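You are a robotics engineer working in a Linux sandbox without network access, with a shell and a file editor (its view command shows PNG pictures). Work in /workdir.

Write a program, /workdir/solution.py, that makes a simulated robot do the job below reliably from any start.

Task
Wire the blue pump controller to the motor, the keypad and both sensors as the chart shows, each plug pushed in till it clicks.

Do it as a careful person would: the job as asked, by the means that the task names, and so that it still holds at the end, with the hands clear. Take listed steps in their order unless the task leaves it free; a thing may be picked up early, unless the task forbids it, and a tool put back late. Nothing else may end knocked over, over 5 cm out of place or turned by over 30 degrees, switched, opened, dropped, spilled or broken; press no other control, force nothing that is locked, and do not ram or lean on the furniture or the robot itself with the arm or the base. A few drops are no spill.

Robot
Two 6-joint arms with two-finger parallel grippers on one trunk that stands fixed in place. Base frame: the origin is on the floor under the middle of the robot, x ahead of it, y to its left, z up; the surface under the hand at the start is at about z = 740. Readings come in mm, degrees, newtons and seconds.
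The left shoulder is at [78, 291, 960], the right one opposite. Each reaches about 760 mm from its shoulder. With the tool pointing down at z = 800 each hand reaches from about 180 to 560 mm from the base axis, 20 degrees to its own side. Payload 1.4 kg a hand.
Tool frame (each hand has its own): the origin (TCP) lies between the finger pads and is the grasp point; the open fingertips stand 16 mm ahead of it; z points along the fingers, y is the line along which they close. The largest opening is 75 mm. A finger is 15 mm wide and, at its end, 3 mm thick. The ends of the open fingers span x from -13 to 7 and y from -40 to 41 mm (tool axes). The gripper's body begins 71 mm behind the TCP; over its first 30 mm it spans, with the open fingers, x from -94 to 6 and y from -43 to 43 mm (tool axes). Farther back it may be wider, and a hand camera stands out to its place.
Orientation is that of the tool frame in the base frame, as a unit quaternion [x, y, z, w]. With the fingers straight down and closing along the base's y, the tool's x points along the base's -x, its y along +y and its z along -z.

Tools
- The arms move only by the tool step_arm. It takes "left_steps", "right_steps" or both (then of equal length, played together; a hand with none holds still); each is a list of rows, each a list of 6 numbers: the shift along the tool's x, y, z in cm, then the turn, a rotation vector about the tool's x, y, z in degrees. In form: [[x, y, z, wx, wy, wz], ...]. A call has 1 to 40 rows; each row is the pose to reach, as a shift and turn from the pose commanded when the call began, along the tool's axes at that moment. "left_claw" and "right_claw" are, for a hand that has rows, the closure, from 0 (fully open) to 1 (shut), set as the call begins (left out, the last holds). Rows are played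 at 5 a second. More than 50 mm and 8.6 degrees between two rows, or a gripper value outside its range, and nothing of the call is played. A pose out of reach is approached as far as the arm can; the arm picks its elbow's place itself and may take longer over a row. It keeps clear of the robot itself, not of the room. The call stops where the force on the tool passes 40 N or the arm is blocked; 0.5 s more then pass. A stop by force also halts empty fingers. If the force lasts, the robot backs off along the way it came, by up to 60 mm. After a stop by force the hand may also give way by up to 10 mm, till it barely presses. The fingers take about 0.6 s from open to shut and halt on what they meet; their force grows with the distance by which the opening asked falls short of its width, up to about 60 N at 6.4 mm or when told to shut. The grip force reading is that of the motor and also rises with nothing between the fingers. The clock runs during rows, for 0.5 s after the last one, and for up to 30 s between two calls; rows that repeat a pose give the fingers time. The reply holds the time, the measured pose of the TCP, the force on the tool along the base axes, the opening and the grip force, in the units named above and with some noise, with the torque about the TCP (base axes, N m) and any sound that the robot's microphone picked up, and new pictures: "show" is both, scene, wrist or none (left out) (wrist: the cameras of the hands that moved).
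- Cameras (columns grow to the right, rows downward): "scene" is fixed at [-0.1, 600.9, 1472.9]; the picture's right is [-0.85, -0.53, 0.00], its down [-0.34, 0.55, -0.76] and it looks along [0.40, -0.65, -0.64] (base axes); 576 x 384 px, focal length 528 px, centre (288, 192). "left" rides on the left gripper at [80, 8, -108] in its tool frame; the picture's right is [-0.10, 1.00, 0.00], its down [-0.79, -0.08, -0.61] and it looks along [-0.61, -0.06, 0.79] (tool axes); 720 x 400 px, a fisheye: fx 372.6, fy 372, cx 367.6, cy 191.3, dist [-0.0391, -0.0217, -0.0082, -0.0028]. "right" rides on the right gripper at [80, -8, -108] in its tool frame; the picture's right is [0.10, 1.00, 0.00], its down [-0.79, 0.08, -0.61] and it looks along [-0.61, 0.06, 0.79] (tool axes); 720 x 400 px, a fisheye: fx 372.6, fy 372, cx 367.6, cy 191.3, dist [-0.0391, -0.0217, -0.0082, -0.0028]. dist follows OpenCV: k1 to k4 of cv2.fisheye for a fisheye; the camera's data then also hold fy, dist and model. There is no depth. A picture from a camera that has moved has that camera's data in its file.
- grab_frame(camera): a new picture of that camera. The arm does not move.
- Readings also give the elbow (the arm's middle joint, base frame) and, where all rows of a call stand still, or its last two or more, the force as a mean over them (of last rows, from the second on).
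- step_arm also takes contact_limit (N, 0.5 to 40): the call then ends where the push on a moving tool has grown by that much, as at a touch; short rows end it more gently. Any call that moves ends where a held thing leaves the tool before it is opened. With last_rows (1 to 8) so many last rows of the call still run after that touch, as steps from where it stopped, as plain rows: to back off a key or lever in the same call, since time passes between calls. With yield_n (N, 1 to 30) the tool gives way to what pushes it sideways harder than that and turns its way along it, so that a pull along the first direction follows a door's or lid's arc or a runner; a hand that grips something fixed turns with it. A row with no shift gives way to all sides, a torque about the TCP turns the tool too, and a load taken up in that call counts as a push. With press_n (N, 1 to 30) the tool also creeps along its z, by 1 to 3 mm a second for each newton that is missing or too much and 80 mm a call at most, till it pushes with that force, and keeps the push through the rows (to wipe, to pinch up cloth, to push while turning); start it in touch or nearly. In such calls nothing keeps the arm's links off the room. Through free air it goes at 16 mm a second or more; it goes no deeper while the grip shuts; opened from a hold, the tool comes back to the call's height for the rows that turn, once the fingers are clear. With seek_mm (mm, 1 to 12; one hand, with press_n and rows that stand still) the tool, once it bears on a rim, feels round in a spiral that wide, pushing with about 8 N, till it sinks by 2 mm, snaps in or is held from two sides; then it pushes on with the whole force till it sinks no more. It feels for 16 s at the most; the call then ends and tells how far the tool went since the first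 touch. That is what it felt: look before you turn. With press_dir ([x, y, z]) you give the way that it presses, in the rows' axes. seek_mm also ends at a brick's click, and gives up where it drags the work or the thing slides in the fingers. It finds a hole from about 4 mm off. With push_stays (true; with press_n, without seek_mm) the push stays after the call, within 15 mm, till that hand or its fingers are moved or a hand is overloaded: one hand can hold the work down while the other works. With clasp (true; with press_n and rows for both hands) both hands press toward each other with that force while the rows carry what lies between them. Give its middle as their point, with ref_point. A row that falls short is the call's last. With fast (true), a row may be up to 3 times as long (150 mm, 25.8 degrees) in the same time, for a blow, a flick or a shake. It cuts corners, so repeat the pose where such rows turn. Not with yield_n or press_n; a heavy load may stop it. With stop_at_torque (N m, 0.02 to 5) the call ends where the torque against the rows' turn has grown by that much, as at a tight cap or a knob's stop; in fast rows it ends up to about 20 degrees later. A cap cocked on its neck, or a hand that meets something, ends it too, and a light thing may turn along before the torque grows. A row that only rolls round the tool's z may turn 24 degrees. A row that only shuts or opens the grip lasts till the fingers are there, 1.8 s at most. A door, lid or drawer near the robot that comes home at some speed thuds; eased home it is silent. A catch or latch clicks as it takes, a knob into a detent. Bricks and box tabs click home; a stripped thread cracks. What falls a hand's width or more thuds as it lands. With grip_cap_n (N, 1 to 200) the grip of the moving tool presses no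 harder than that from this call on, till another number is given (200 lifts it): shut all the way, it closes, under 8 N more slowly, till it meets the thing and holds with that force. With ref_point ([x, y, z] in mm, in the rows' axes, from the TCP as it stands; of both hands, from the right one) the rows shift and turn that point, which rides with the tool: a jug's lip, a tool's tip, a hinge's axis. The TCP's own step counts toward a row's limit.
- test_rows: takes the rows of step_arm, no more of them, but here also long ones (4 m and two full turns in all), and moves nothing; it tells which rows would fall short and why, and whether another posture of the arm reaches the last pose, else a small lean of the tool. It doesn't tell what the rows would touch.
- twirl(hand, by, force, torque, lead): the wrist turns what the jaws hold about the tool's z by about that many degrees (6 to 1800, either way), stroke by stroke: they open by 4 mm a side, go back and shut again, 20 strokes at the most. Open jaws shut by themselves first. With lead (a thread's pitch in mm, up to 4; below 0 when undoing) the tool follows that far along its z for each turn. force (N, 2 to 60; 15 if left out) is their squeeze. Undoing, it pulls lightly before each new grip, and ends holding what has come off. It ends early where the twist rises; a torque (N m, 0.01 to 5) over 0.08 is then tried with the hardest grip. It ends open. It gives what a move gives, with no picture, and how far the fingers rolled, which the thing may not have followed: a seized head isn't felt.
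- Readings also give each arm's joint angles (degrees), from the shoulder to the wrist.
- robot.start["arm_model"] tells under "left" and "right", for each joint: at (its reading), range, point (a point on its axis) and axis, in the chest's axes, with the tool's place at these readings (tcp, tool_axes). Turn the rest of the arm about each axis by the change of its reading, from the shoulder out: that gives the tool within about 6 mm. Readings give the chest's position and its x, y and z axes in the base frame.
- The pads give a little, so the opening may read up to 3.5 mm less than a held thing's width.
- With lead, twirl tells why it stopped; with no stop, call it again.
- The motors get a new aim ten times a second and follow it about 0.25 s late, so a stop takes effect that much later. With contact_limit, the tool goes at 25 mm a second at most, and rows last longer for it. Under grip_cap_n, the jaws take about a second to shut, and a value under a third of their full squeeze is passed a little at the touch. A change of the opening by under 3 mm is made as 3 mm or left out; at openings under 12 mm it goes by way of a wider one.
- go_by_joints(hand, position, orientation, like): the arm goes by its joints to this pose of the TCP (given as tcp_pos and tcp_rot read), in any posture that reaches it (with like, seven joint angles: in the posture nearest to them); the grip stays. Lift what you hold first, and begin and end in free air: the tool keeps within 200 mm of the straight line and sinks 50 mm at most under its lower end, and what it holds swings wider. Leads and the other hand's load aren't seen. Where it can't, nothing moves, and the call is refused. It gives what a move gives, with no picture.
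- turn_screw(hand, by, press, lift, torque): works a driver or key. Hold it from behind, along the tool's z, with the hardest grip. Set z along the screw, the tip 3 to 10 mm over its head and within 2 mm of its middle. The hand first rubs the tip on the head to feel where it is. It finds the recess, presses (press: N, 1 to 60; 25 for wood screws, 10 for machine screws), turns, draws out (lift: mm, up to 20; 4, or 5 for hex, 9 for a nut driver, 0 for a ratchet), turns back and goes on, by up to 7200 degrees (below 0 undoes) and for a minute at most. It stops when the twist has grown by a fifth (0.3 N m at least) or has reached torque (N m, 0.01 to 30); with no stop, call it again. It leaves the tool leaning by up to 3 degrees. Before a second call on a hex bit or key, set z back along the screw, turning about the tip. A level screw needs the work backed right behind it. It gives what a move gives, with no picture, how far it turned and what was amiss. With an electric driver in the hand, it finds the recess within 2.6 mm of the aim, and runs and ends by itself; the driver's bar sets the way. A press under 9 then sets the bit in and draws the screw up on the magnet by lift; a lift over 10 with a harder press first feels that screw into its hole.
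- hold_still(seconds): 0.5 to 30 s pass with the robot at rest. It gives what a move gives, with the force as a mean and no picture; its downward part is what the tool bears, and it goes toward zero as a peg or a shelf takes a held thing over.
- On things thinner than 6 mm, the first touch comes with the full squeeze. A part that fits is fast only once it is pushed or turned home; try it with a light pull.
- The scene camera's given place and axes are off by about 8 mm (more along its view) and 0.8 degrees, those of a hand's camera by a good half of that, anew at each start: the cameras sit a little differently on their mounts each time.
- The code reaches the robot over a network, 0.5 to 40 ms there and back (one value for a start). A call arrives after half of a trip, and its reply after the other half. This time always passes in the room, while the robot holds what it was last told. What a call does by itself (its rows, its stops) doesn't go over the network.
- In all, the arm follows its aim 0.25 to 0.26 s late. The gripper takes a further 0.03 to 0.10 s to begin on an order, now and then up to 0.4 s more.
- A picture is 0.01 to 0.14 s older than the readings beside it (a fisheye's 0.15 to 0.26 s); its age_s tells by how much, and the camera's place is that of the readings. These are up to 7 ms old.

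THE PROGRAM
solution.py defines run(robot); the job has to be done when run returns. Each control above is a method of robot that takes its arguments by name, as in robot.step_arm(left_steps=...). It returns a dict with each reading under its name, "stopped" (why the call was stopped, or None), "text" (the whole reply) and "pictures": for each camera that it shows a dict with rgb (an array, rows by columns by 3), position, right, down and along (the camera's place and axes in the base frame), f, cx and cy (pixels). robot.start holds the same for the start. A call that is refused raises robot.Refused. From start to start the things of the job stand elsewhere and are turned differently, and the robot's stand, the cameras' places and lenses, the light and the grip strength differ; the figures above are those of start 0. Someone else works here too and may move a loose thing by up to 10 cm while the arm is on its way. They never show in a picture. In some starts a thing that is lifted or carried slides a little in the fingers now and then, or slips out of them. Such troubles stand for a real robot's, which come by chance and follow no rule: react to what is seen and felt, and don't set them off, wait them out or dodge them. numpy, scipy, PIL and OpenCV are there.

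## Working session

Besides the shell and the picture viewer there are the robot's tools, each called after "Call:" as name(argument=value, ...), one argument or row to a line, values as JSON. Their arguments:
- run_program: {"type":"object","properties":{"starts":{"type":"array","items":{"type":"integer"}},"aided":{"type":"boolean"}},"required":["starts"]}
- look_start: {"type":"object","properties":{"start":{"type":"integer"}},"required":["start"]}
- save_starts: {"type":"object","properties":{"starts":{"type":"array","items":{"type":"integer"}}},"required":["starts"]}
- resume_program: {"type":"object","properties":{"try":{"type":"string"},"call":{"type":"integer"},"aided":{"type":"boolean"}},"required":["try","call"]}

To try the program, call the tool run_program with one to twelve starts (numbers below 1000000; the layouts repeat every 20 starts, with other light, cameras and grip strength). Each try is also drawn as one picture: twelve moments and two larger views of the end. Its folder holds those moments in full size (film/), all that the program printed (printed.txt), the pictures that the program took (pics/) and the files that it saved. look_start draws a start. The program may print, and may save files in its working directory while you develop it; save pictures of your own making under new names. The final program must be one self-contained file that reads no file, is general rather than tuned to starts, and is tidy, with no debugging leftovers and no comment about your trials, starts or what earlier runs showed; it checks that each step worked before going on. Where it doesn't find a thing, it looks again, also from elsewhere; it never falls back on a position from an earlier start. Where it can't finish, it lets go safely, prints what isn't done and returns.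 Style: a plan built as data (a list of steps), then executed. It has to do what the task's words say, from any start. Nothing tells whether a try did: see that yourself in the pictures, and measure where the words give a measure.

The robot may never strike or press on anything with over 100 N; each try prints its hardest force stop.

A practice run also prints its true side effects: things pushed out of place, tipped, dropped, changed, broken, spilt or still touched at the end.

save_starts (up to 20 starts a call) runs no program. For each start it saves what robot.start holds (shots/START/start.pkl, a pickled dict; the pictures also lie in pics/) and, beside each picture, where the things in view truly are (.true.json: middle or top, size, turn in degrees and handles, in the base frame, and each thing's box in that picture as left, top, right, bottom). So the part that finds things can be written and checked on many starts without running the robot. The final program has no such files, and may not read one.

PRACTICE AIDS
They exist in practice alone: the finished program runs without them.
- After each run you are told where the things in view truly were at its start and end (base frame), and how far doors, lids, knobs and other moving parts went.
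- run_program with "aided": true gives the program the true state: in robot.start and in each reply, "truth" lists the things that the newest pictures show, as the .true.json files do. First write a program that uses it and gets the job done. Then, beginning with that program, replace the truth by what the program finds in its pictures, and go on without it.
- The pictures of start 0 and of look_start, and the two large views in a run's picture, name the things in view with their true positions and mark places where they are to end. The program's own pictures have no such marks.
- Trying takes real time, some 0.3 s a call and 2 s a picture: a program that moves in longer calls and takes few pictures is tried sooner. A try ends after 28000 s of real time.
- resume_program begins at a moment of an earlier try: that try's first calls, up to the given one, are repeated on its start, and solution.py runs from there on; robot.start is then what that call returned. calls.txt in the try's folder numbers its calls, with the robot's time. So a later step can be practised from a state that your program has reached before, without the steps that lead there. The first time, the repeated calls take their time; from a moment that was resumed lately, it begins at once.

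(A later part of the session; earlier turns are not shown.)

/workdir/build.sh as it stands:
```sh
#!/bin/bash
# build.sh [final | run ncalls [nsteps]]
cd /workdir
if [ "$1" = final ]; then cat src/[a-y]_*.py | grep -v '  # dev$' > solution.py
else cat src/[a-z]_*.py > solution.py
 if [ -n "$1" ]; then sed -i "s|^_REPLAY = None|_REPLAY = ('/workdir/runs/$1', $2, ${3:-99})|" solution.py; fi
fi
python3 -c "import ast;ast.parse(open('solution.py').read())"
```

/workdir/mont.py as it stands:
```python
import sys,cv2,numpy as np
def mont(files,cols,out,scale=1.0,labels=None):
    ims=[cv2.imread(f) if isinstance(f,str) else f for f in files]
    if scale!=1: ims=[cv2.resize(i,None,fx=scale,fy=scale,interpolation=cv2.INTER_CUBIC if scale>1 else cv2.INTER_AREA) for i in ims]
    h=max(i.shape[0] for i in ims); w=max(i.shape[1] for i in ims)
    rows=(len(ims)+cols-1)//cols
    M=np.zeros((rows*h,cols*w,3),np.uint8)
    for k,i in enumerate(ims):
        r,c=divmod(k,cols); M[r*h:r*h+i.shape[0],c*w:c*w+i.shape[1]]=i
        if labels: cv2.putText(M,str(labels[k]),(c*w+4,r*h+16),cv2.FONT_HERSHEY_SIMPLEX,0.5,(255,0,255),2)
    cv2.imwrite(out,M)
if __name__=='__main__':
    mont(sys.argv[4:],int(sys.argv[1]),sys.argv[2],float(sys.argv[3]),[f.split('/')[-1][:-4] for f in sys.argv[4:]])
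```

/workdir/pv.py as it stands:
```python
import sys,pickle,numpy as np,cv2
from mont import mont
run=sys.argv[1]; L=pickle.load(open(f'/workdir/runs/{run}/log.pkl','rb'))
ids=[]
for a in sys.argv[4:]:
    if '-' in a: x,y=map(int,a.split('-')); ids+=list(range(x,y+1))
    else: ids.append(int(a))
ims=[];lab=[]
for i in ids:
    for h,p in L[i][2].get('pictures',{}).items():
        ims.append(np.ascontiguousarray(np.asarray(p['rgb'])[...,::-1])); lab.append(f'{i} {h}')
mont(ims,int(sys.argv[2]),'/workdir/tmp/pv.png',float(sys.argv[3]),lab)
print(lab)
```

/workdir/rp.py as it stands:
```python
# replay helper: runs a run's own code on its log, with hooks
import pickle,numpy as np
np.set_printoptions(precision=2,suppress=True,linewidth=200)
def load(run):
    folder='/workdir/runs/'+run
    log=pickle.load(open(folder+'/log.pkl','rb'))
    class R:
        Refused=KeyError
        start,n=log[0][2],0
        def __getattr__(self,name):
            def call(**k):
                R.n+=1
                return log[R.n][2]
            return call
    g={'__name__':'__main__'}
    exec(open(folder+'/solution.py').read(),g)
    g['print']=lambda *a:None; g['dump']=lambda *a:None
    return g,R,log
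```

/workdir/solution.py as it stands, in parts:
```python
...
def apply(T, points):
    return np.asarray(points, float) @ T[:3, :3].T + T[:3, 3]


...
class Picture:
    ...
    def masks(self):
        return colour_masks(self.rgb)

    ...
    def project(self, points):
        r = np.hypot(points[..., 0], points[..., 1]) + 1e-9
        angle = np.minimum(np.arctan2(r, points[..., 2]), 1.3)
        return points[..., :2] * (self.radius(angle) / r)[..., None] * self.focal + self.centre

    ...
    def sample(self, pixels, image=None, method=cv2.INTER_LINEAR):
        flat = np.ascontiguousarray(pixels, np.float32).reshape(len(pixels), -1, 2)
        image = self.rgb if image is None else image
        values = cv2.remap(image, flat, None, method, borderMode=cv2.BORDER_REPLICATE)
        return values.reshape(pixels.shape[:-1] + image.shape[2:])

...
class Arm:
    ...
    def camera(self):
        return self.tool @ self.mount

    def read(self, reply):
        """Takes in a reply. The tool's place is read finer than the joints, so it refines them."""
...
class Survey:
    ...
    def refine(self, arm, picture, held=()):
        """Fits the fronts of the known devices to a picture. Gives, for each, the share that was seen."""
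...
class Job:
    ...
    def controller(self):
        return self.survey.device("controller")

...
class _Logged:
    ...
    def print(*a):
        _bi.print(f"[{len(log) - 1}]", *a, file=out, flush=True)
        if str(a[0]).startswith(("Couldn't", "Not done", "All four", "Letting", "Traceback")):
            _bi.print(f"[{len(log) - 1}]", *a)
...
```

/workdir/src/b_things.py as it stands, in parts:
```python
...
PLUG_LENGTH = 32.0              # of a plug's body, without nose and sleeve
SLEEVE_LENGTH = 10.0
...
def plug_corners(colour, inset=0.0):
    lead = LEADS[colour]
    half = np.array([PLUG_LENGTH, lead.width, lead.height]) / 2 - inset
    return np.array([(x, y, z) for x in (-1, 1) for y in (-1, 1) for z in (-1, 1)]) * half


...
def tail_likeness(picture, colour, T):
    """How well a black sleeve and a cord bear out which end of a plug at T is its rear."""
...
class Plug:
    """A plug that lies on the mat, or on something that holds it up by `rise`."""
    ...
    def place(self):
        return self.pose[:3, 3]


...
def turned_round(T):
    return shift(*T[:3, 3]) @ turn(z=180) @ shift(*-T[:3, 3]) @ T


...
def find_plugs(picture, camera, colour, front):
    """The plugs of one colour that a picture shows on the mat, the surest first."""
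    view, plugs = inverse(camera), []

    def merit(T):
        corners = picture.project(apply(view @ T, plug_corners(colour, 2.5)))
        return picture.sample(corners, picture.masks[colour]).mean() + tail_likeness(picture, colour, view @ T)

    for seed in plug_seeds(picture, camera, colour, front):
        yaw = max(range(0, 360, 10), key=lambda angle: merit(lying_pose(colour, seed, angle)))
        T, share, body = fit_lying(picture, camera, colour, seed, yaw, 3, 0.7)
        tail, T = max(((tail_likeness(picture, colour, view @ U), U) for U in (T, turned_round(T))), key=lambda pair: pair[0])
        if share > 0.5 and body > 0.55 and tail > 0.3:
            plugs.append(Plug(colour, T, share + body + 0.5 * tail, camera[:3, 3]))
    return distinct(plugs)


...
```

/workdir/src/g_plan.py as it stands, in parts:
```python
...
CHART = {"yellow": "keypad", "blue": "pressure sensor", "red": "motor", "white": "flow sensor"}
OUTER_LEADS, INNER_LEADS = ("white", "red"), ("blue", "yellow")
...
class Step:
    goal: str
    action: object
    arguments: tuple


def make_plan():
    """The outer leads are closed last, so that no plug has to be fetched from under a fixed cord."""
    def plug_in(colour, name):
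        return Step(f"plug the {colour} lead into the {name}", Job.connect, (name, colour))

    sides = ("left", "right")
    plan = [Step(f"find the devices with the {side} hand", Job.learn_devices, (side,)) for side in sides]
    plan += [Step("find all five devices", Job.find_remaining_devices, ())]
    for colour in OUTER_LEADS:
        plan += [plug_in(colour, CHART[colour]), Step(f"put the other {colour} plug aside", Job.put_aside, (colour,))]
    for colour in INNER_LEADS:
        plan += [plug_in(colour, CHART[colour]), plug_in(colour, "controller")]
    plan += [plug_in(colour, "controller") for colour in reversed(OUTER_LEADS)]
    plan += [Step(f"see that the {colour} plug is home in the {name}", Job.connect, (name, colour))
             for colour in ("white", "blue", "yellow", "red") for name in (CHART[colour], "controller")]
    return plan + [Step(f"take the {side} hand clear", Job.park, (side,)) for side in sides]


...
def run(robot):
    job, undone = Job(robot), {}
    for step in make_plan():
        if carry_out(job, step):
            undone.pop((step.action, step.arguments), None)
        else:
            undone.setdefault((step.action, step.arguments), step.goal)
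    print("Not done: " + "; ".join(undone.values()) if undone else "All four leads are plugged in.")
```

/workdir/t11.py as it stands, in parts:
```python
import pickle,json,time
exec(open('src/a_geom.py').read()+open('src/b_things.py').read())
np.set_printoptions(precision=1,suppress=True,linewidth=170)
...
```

```bash
cd /workdir; f(){ awk -F'[][]' -v a=$2 -v b=$3 '$2>=a && $2<=b' runs/$1/out.txt | grep -v "look\|feed\|room [0-9-]\|lined" | cut -c1-210; }; f 041_start88 56 72 | uniq; echo; f 041_start88 693 770 | grep -v "hover\|miss\|grip"; echo; f 041_start89 81 100; echo;  f 041_start93 372 379
```

```text
[58] stroke 14 (0, 0, 0) [ 5.74 -0.26  0.53] [ 0.25 -0.78  0.09] None 13.0 ([468.0, -410.0, 785.0], -89.0, 91)
[59] stroke 18 (0, 0, 0, 0, 0) [ 6.14 -0.26  0.02] [ 0.48 -0.46 -0.07] None 13.0 ([469.0, -410.0, 785.0], -90.0, 91)
[60] stroke 22 (0, 0, 0, 0, 0) [10.2  -1.69  0.46] [ 0.17 -1.15 -0.09] snap 13.0 ([473.0, -410.0, 785.0], -90.0, 91)
[61] stroke 22 (0, 0) [10.83 -0.18  0.12] [ 0.46 -0.35 -0.26] None 13.0 ([474.0, -410.0, 785.0], -90.0, 91)
[64] check flow sensor white 1.71 -0.03
[64] STEP put the other white plug aside
[66] seen [('blue', array([ 420., -178.]), 81, 1, 2.5), ('blue', array([ 373., -160.]), 79, 1, 2.43), ('yellow', array([412., -40.]), -60, 0, 2.35), ('yellow', array([453., -23.]), -69, 0, 2.35), ('red', array(
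[68] seen [('blue', array([ 420., -178.]), 81, 1, 2.5), ('yellow', array([411., -42.]), -71, -1, 2.49), ('red', array([335., -26.]), -109, -2, 2.49), ('yellow', array([450., -26.]), -73, 7, 2.47), ('blue', arra
[70] seen [('blue', array([ 420., -178.]), 81, 1, 2.5), ('yellow', array([411., -42.]), -71, -1, 2.49), ('red', array([335., -26.]), -109, -2, 2.49), ('yellow', array([450., -26.]), -73, 7, 2.47), ('blue', arra
[72] seen [('blue', array([ 420., -178.]), 81, 1, 2.5), ('yellow', array([411., -42.]), -71, -1, 2.49), ('red', array([335., -26.]), -109, -2, 2.49), ('yellow', array([450., -26.]), -73, 7, 2.47), ('blue', arra
[72] Couldn't put the other white plug aside: no loose white plug was found

[693] Couldn't plug the white lead into the controller: no hand has room at the white plug
[696] seen []
[698] seen [('white', array([ 446., -180.]), 4, 3, 1.68)]
[700] seen [('white', array([ 450., -172.]), -13, 2, 1.79)]
[702] pick white [ 450.13 -177.39  747.  ] -10 right 37.43903524035633 40 21 -12 35
[713] seen [('white', array([ 393., -165.]), 25, -1, 2.13)]
[715] pick white [ 395.06 -164.1   747.  ] 24 right 34.0 35 8.0 0.0 0
[720] set down [ 395.25 -128.18  749.3 ] 24 0
[726] seen [('white', array([ 381., -137.]), 35, 0, 2.13)]
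[727] pick white [ 378.61 -138.25  747.  ] 36 right 34.0 35 8.0 0.0 0
[743] stroke 14 (0, 0, 0) [2.99 0.2  0.74] [ 0.24 -0.11  0.23] None 12.8 ([467.0, -124.0, 785.0], -120.0, 90)
[744] stroke 18 (0, 0, 0) [5.51 0.09 0.27] [ 0.31 -0.52  0.25] None 12.8 ([469.0, -124.0, 785.0], -146.0, 91)
[745] stroke 18 (0, 0, 0, 0, 0) [ 5.58 -0.11  0.44] [ 0.34 -0.5   0.33] None 12.8 ([469.0, -124.0, 785.0], -140.0, 91)
[746] stroke 22 (0, 0, 0, 0, 0) [9.26 0.15 0.77] [ 0.51 -0.8  -0.03] snap 12.8 ([474.0, -124.0, 785.0], -144.0, 91)
[747] stroke 22 (0, 0) [ 9.88 -0.15  0.74] [ 0.51 -0.44  0.22] None 12.8 ([474.0, -124.0, 785.0], -124.0, 90)
[750] check controller white 1.78 0.06
[750] STEP see that the white plug is home in the flow sensor
[751] check flow sensor white 1.71 0.2
[751] STEP see that the white plug is home in the controller
[752] check controller white 1.78 0.15
[752] STEP see that the blue plug is home in the pressure sensor
[753] check pressure sensor blue 1.66 0.17
[753] STEP see that the blue plug is home in the controller
[754] check controller blue 1.71 1.7
[759] stroke 18 (0, 0, 0, 0, 0) [8.55 0.4  0.22] [ 0.25 -0.07  0.06] None 12.9 ([473.0, -172.0, 784.0], -89.0, 94)
[760] stroke 22 (0, 0, 0, 0, 0) [8.82 0.16 0.21] [ 0.41 -0.08  0.05] None 12.9 ([473.0, -172.0, 784.0], -89.0, 93)
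[761] stroke 28 (0, 0, 0, 0, 0) [8.74 0.16 0.28] [ 0.41 -0.04  0.05] None 12.9 ([473.0, -172.0, 784.0], -90.0, 93)
[762] stroke 28 (0, 0, 0, 2, 0) [8.78 0.48 0.38] [ 0.37  1.08 -0.05] None 12.9 ([473.0, -172.0, 784.0], -90.0, 92)
[763] stroke 28 (0, 0, 0, -2, 0) [ 8.61 -0.04  0.4 ] [ 0.61 -1.56 -0.02] None 12.9 ([473.0, -172.0, 783.0], -90.0, 95)
[766] check controller blue 1.73 1.95
[766] STEP see that the yellow plug is home in the keypad
[768] check keypad yellow 1.78 -0.03
[768] STEP see that the yellow plug is home in the controller
[769] check controller yellow 1.78 0.26
[769] STEP see that the red plug is home in the motor
[770] check motor red 1.59 0.56

[81] grip 0.82 [ 0.81  0.01  0.42  0.06  0.63 -0.05] 0.82 [ 1.4   0.02  0.2   0.06  0.48 -0.02] 21.0 [-10.57  -0.01   9.19]
[81] FAULT slid ('red', 'motor')
[81] Couldn't plug the red lead into the motor: test slide
[81] set down [479.37 382.99 749.3 ] -3 0
[88] seen [('yellow', array([420., 125.]), -100, 0, 2.5), ('red', array([300., 141.]), -80, -1, 2.49), ('yellow', array([467., 117.]), -101, 0, 2.49), ('blue', array([391.,  22.]), 64, 0, 2.48), ('blue', array(
[89] hover 0.0 0.93 0.92 [-0.31 -0.62  1.01  0.16 -0.54 -0.29] [476.05 382.04 748.47] -1 0
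[89] pick red [476.05 382.04 748.  ] -1 left 42.0 0 8 -12 0
[90] hover 0 0.93 0.92 [-0.01  0.27  0.52  0.3   0.07  0.1 ] [476.04 382.31 748.52] -1 0
[93] miss [-0.01 -2.64  0.94  0.82 -0.07  0.18] [0.1 0.  5.3]
[95] Couldn't plug the red lead into the motor: the left arm stopped short: stopped in row 7 (left hand): the held thing left the tool; the commanded pose is now the measured one

[372] Couldn't plug the yellow lead into the controller: the yellow plug hasn't got to its socket
[375] check controller yellow 0.29 17.7
[376] check controller yellow 0.0 0.0
[377] check controller yellow 0.02 5.0
[379] seen [('red', array([224.,  38.]), -88, 2, 2.48), ('white', array([ 234., -224.]), 91, -4, 2.09), ('yellow', array([455., -13.]), 160, 2, 1.94)]
[379] Couldn't plug the yellow lead into the controller: no hand has room at the yellow plug
```

```bash
cd /workdir; python3 pv.py 041_start88 3 0.7 64-72 684 ; cp tmp/pv.png tmp/a.png; python3 pv.py 041_start93 3 0.7 376-379; cp tmp/pv.png tmp/b.png; python3 pv.py 041_start89 3 0.7 88-95; python3 -c "
import cv2,numpy as np
ims=[cv2.imread('tmp/'+n+'.png') for n in ('a','b','pv')]
w=max(i.shape[1] for i in ims)
cv2.imwrite('tmp/pv.png',np.vstack([np.pad(i,((0,0),(0,w-i.shape[1]),(0,0))) for i in ims]))"
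```

```text
['64 right', '65 right', '66 right', '67 right', '68 right', '69 right', '70 right', '71 right', '72 right', '684 right']
['376 left', '377 left', '378 left', '379 left']
['88 left', '89 left', '90 left', '95 left']
```

View /workdir/tmp/pv.png

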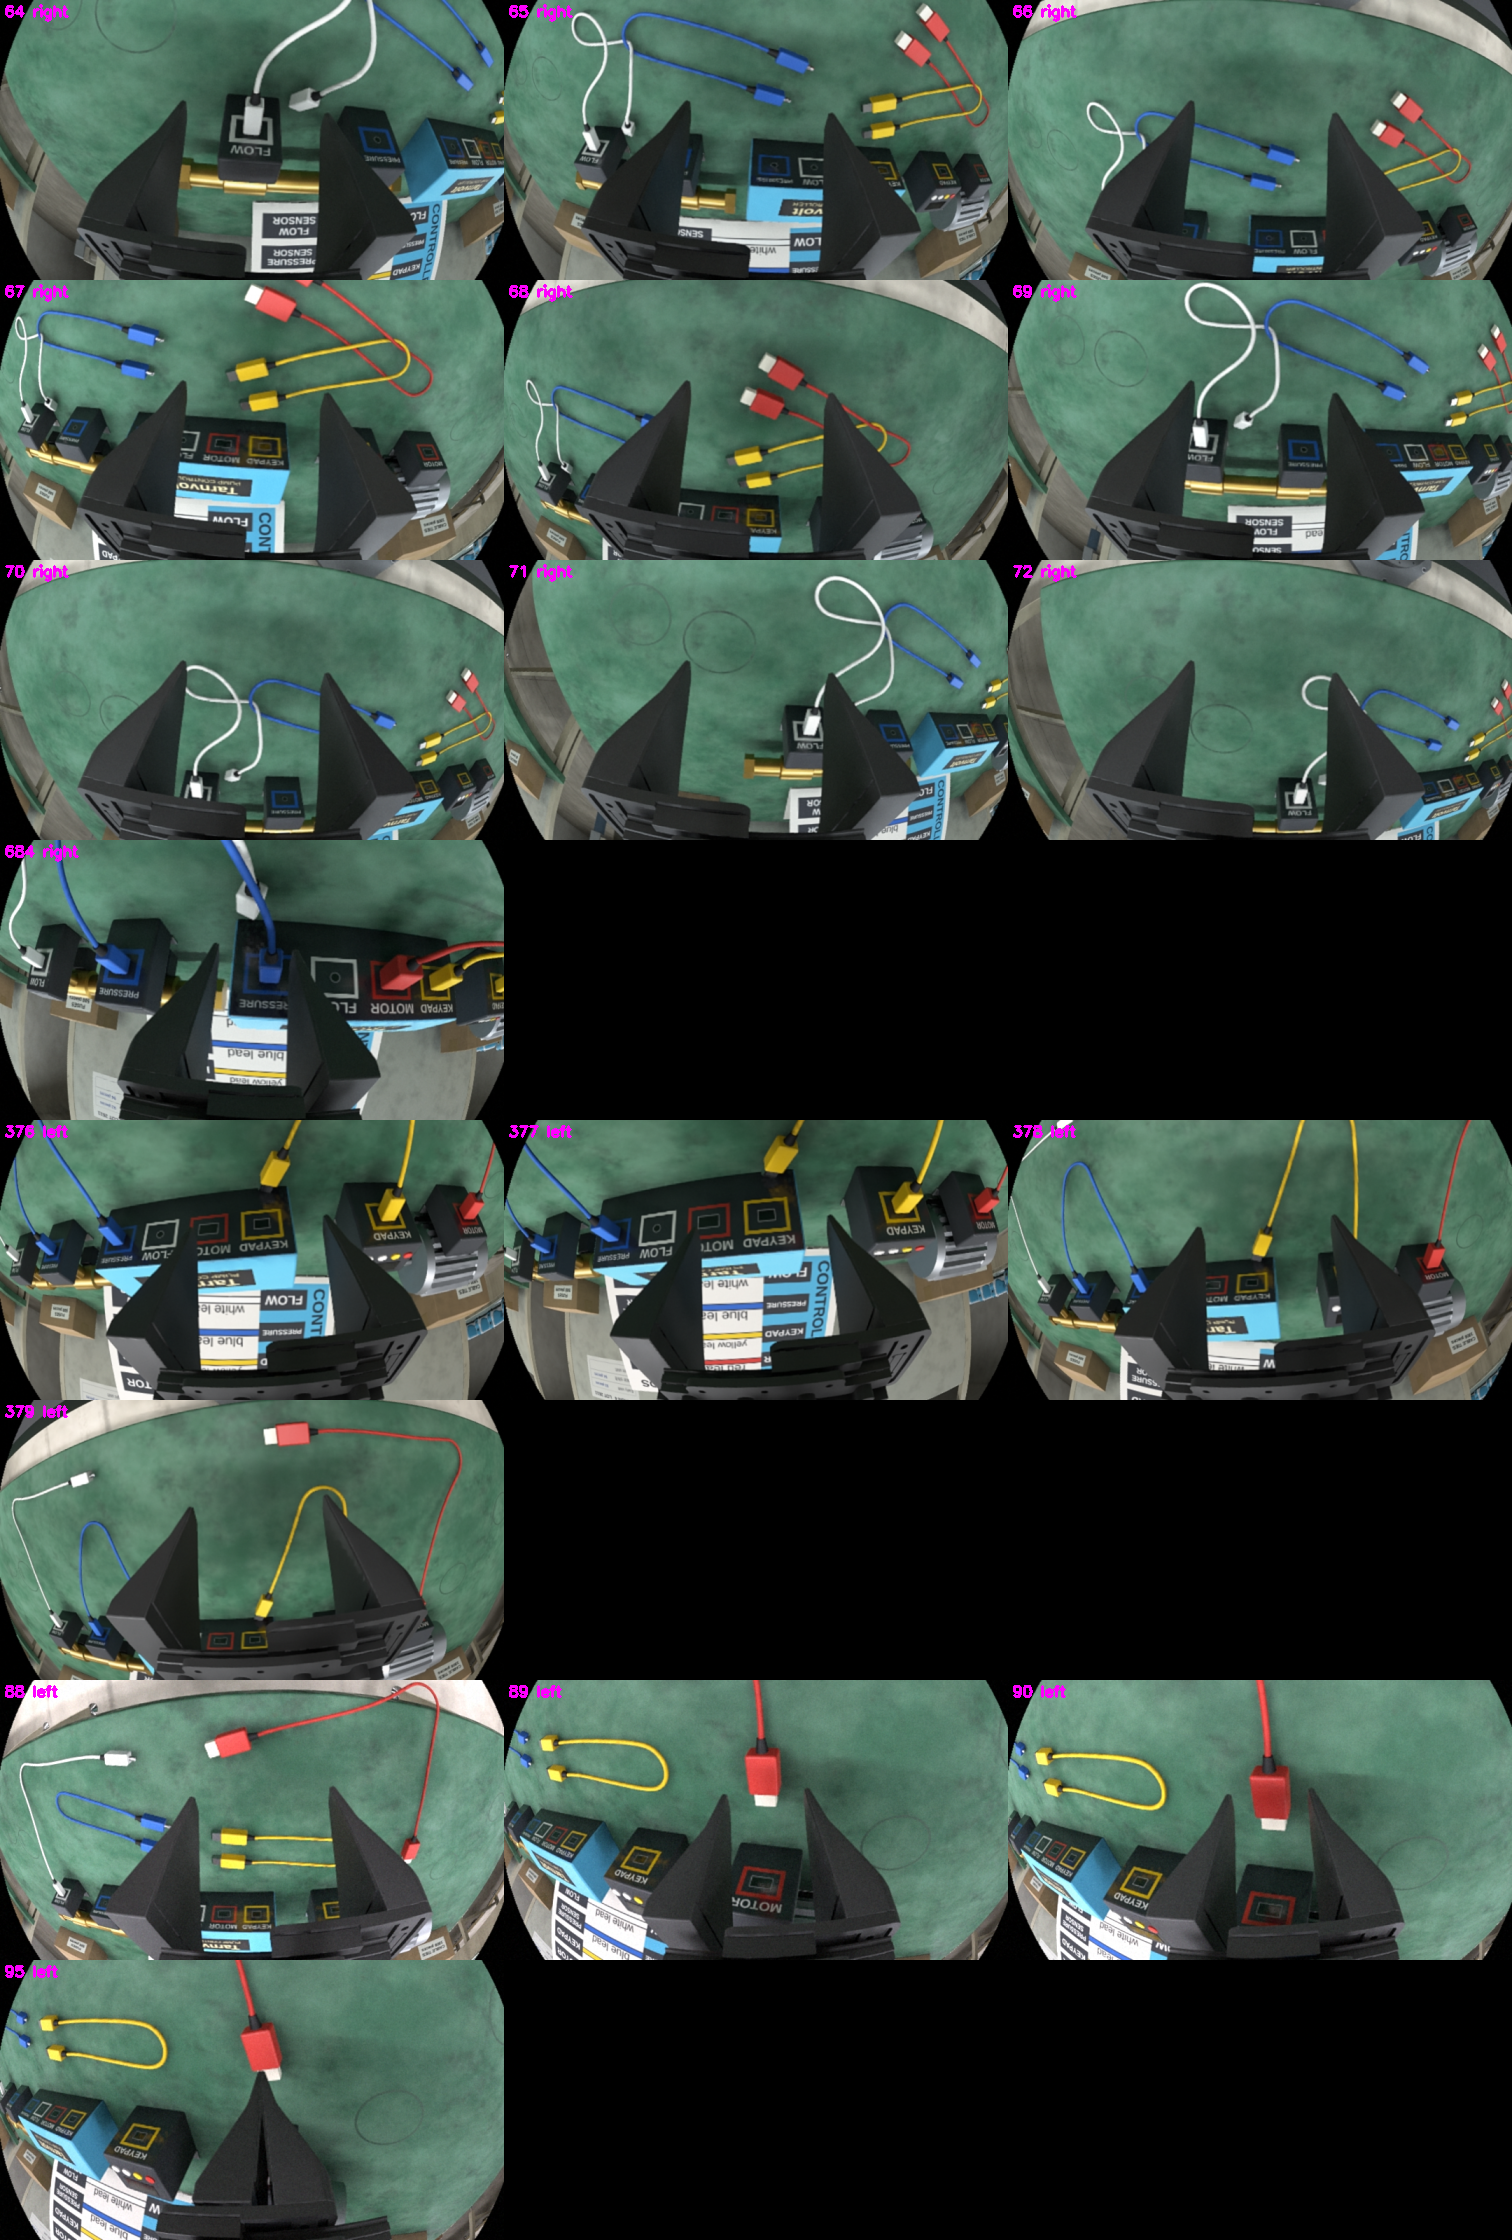

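```bash
cd /workdir; python3 - <<'E'
p='src/b_things.py'; s=open(p).read()
s=s.replace('''    def merit(T):
        corners = picture.project(apply(view @ T, plug_corners(colour, 2.5)))
        return picture.sample(corners, picture.masks[colour]).mean() + tail_likeness(picture, colour, view @ T)
''','''    def tail(T):
        """A device's dark front can pass for a sleeve, so a tail that ends at one counts for less."""
        at_device = apply(T, (-PLUG_LENGTH - SLEEVE_LENGTH, 0, 0))[0] > front - 5
        return tail_likeness(picture, colour, view @ T) * (0.5 if at_device else 1)

    def merit(T):
        corners = picture.project(apply(view @ T, plug_corners(colour, 2.5)))
        return picture.sample(corners, picture.masks[colour]).mean() + tail(T)
''')
s=s.replace('''        tail, T = max(((tail_likeness(picture, colour, view @ U), U) for U in (T, turned_round(T))), key=lambda pair: pair[0])
        if share > 0.5 and body > 0.55 and tail > 0.3:
            plugs.append(Plug(colour, T, share + body + 0.5 * tail, camera[:3, 3]))
''','''        T = max(T, turned_round(T), key=tail)
        if share > 0.5 and body > 0.55 and tail(T) > 0.3:
            plugs.append(Plug(colour, T, share + body + 0.5 * tail(T), camera[:3, 3]))
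''')
open(p,'w').write(s)
p='src/g_plan.py'; s=open(p).read()
s=s.replace('''    arguments: tuple

''','''    arguments: tuple
    preparatory: bool = False   # such a step is no part of the job's result

''',1)
s=s.replace('''    plan = [Step(f"find the devices with the {side} hand", Job.learn_devices, (side,)) for side in sides]
    plan += [Step("find all five devices", Job.find_remaining_devices, ())]
    for colour in OUTER_LEADS:
        plan += [plug_in(colour, CHART[colour]), Step(f"put the other {colour} plug aside", Job.put_aside, (colour,))]
''','''    plan = [Step(f"find the devices with the {side} hand", Job.learn_devices, (side,), preparatory=True) for side in sides]
    plan += [Step("find all five devices", Job.find_remaining_devices, (), preparatory=True)]
    for colour in OUTER_LEADS:
        plan += [plug_in(colour, CHART[colour]),
                 Step(f"put the other {colour} plug aside", Job.put_aside, (colour,), preparatory=True)]
''')
s=s.replace('''        else:
            undone.setdefault''','''        elif not step.preparatory:
            undone.setdefault''')
open(p,'w').write(s)
E
./build.sh; cat > t52.py <<'E'
import sys
from rp import load
import numpy as np
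run=sys.argv[1]; at=set(map(int,sys.argv[2:]))
g,R,log=load(run)
N={}; exec(open('/workdir/solution.py').read(),N)
class Stop(BaseException): pass
old=g['find_plugs']
def fp(picture,camera,colour,front):
    out=old(picture,camera,colour,front)
    new=N['find_plugs'](picture,camera,colour,front)
    f=lambda ps:[(p.place[:2].round().tolist(),round(g['heading'](p.pose)),round(p.score,2)) for p in ps]
    if f(out)!=f(new): print(R.n,colour,f(out),f(new),flush=True)
    if R.n>max(at): raise Stop
    return out
g['find_plugs']=fp
try: g['_run'](R())
except (Stop,IndexError): pass
print('end',R.n)
E
timeout 570 python3 t52.py 041_start93 382 > tmp/a.txt & timeout 570 python3 t52.py 041_start91 400 > tmp/b.txt; wait; cat tmp/a.txt tmp/b.txt
```

```text
310 yellow [([366.0, -43.0], -46, 2.11)] [([433.0, 84.0], -6, 2.15), ([366.0, -43.0], -46, 2.11)]
end 334
end 407
```

```bash
cd /workdir; diff -r old/v7 src; grep -n "^_FAULTS\|^_REPLAY" solution.py; ls runs | tail -3; pgrep -af "python3 t" || true
```

```text
diff -r old/v7/b_things.py src/b_things.py
299a300,304
>     def tail(T):
>         """A device's dark front can pass for a sleeve, so a tail that ends at one counts for less."""
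>         at_device = apply(T, (-PLUG_LENGTH - SLEEVE_LENGTH, 0, 0))[0] > front - 5
>         return tail_likeness(picture, colour, view @ T) * (0.5 if at_device else 1)
> 
302c307
<         return picture.sample(corners, picture.masks[colour]).mean() + tail_likeness(picture, colour, view @ T)
---
>         return picture.sample(corners, picture.masks[colour]).mean() + tail(T)
307,309c312,314
<         tail, T = max(((tail_likeness(picture, colour, view @ U), U) for U in (T, turned_round(T))), key=lambda pair: pair[0])
<         if share > 0.5 and body > 0.55 and tail > 0.3:
<             plugs.append(Plug(colour, T, share + body + 0.5 * tail, camera[:3, 3]))
---
>         T = max(T, turned_round(T), key=tail)
>         if share > 0.5 and body > 0.55 and tail(T) > 0.3:
>             plugs.append(Plug(colour, T, share + body + 0.5 * tail(T), camera[:3, 3]))
diff -r old/v7/g_plan.py src/g_plan.py
14a15
>     preparatory: bool = False   # such a step is no part of the job's result
23,24c24,25
<     plan = [Step(f"find the devices with the {side} hand", Job.learn_devices, (side,)) for side in sides]
<     plan += [Step("find all five devices", Job.find_remaining_devices, ())]
---
>     plan = [Step(f"find the devices with the {side} hand", Job.learn_devices, (side,), preparatory=True) for side in sides]
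>     plan += [Step("find all five devices", Job.find_remaining_devices, (), preparatory=True)]
26c27,28
<         plan += [plug_in(colour, CHART[colour]), Step(f"put the other {colour} plug aside", Job.put_aside, (colour,))]
---
>         plan += [plug_in(colour, CHART[colour]),
>                  Step(f"put the other {colour} plug aside", Job.put_aside, (colour,), preparatory=True)]
53c55
<         else:
---
>         elif not step.preparatory:
1737:_REPLAY = None
1820:_FAULTS = {}
041_start93
041_start95
041_start98
```

```bash
cd /workdir; cat > t53.py <<'E'
# run the plug finder on logged pictures, with the camera corrected from the run's printed calibration
import sys,pickle,re,numpy as np
np.set_printoptions(precision=1,suppress=True,linewidth=200)
run,side,colour=sys.argv[1:4]; ids=list(map(int,sys.argv[4:]))
log=pickle.load(open(f'runs/{run}/log.pkl','rb'))
O={'__name__':'x'}; exec(open(f'runs/{run}/solution.py').read(),O); O['print']=lambda *a:None
N={'__name__':'x'}; exec(open('solution.py').read(),N)
class R:
    Refused=KeyError
    start,n=log[0][2],0
    def __getattr__(self,name):
        def call(**k):
            R.n+=1
            return log[R.n][2]
        return call
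job=O['Job'](R())
for step in O['make_plan']()[:3]: O['carry_out'](job,step)
arm=job.arms[side]
for i in ids:
    arm.read(log[i][2]); pic=O['Picture'](log[i][2]['pictures'][side]); job.survey.refine(arm,pic)
    f=lambda ps:[(p.place[:2].round().tolist(),round(O['heading'](p.pose)),round(p.score,2)) for p in ps]
    print(i,'old',f(O['find_plugs'](pic,arm.camera,colour,job.controller[0,3])),'new',f(N['find_plugs'](pic,arm.camera,colour,job.controller[0,3])),
          [(t['centre'],t['yaw']) for t in log[i][2].get('truth',[]) if t['name']==colour+' plug'])
E
python3 t53.py 041_start93 left yellow 309 310 378 379 380 381
```

```text
309 old [([433.0, 84.0], -6, 2.21), ([367.0, -43.0], -46, 2.13)] new [([433.0, 84.0], -6, 2.21), ([367.0, -43.0], -46, 2.13)] [([378.0, -45.0, 747.0], -136.0), ([445.0, 83.0, 747.0], -96.0)]
310 old [([434.0, 84.0], -6, 2.15), ([367.0, -43.0], -46, 2.11)] new [([434.0, 84.0], -6, 2.15), ([367.0, -43.0], -46, 2.11)] [([378.0, -45.0, 747.0], -136.0), ([445.0, 83.0, 747.0], -96.0)]
378 old [([456.0, -13.0], 160, 1.96)] new [] [([463.0, -13.0, 747.0], -114.0), ([475.0, 90.0, 785.0], -90.0)]
379 old [([453.0, -13.0], 161, 1.82)] new [] [([463.0, -13.0, 747.0], -114.0), ([475.0, 90.0, 785.0], -90.0)]
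380 old [([456.0, -13.0], 161, 1.87)] new [] [([463.0, -13.0, 747.0], -114.0), ([475.0, 90.0, 785.0], -90.0)]
381 old [([453.0, -12.0], 160, 1.89)] new [] [([463.0, -13.0, 747.0], -114.0), ([475.0, 90.0, 785.0], -90.0)]
```

```bash
cd /workdir && ls && wc -l src/* && cat build.sh && diff old/v7/b_things.py src/b_things.py
```

```text
build.sh
dev.py
lib0.py
mont.py
old
pics
pv.py
rp.py
runs
shots
solution.py
src
start0
t1.py
t10.py
t11.py
t12.py
t13.py
t14.py
t15.py
t16.py
t17.py
t18.py
t19.py
t2.py
t20.py
t21.py
t22.py
t23.py
t24.py
t25.py
t26.py
t27.py
t28.py
t29.py
t3.py
t30.py
t31.py
t32.py
t33.py
t34.py
t35.py
t36.py
t37.py
t38.py
t39.py
t4.py
t40.py
t41.py
t42.py
t43.py
t44.py
t45.py
t46.py
t47.py
t48.py
t49.py
t5.py
t50.py
t51.py
t52.py
t53.py
t6.py
t7.py
t8.py
t9.py
tmp
vis0.py
  214 src/a_geom.py
  323 src/b_things.py
  210 src/c_arm.py
  165 src/d_survey.py
  140 src/e_room.py
  622 src/f_job.py
   57 src/g_plan.py
  164 src/z_dev.py
 1895 total
#!/bin/bash
# build.sh [final | run ncalls [nsteps]]
cd /workdir
if [ "$1" = final ]; then cat src/[a-y]_*.py | grep -v '  # dev$' > solution.py
else cat src/[a-z]_*.py > solution.py
 if [ -n "$1" ]; then sed -i "s|^_REPLAY = None|_REPLAY = ('/workdir/runs/$1', $2, ${3:-99})|" solution.py; fi
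fi
python3 -c "import ast;ast.parse(open('solution.py').read())"
299a300,304
>     def tail(T):
>         """A device's dark front can pass for a sleeve, so a tail that ends at one counts for less."""
>         at_device = apply(T, (-PLUG_LENGTH - SLEEVE_LENGTH, 0, 0))[0] > front - 5
>         return tail_likeness(picture, colour, view @ T) * (0.5 if at_device else 1)
> 
302c307
<         return picture.sample(corners, picture.masks[colour]).mean() + tail_likeness(picture, colour, view @ T)
---
>         return picture.sample(corners, picture.masks[colour]).mean() + tail(T)
307,309c312,314
<         tail, T = max(((tail_likeness(picture, colour, view @ U), U) for U in (T, turned_round(T))), key=lambda pair: pair[0])
<         if share > 0.5 and body > 0.55 and tail > 0.3:
<             plugs.append(Plug(colour, T, share + body + 0.5 * tail, camera[:3, 3]))
---
>         T = max(T, turned_round(T), key=tail)
>         if share > 0.5 and body > 0.55 and tail(T) > 0.3:
>             plugs.append(Plug(colour, T, share + body + 0.5 * tail(T), camera[:3, 3]))
```

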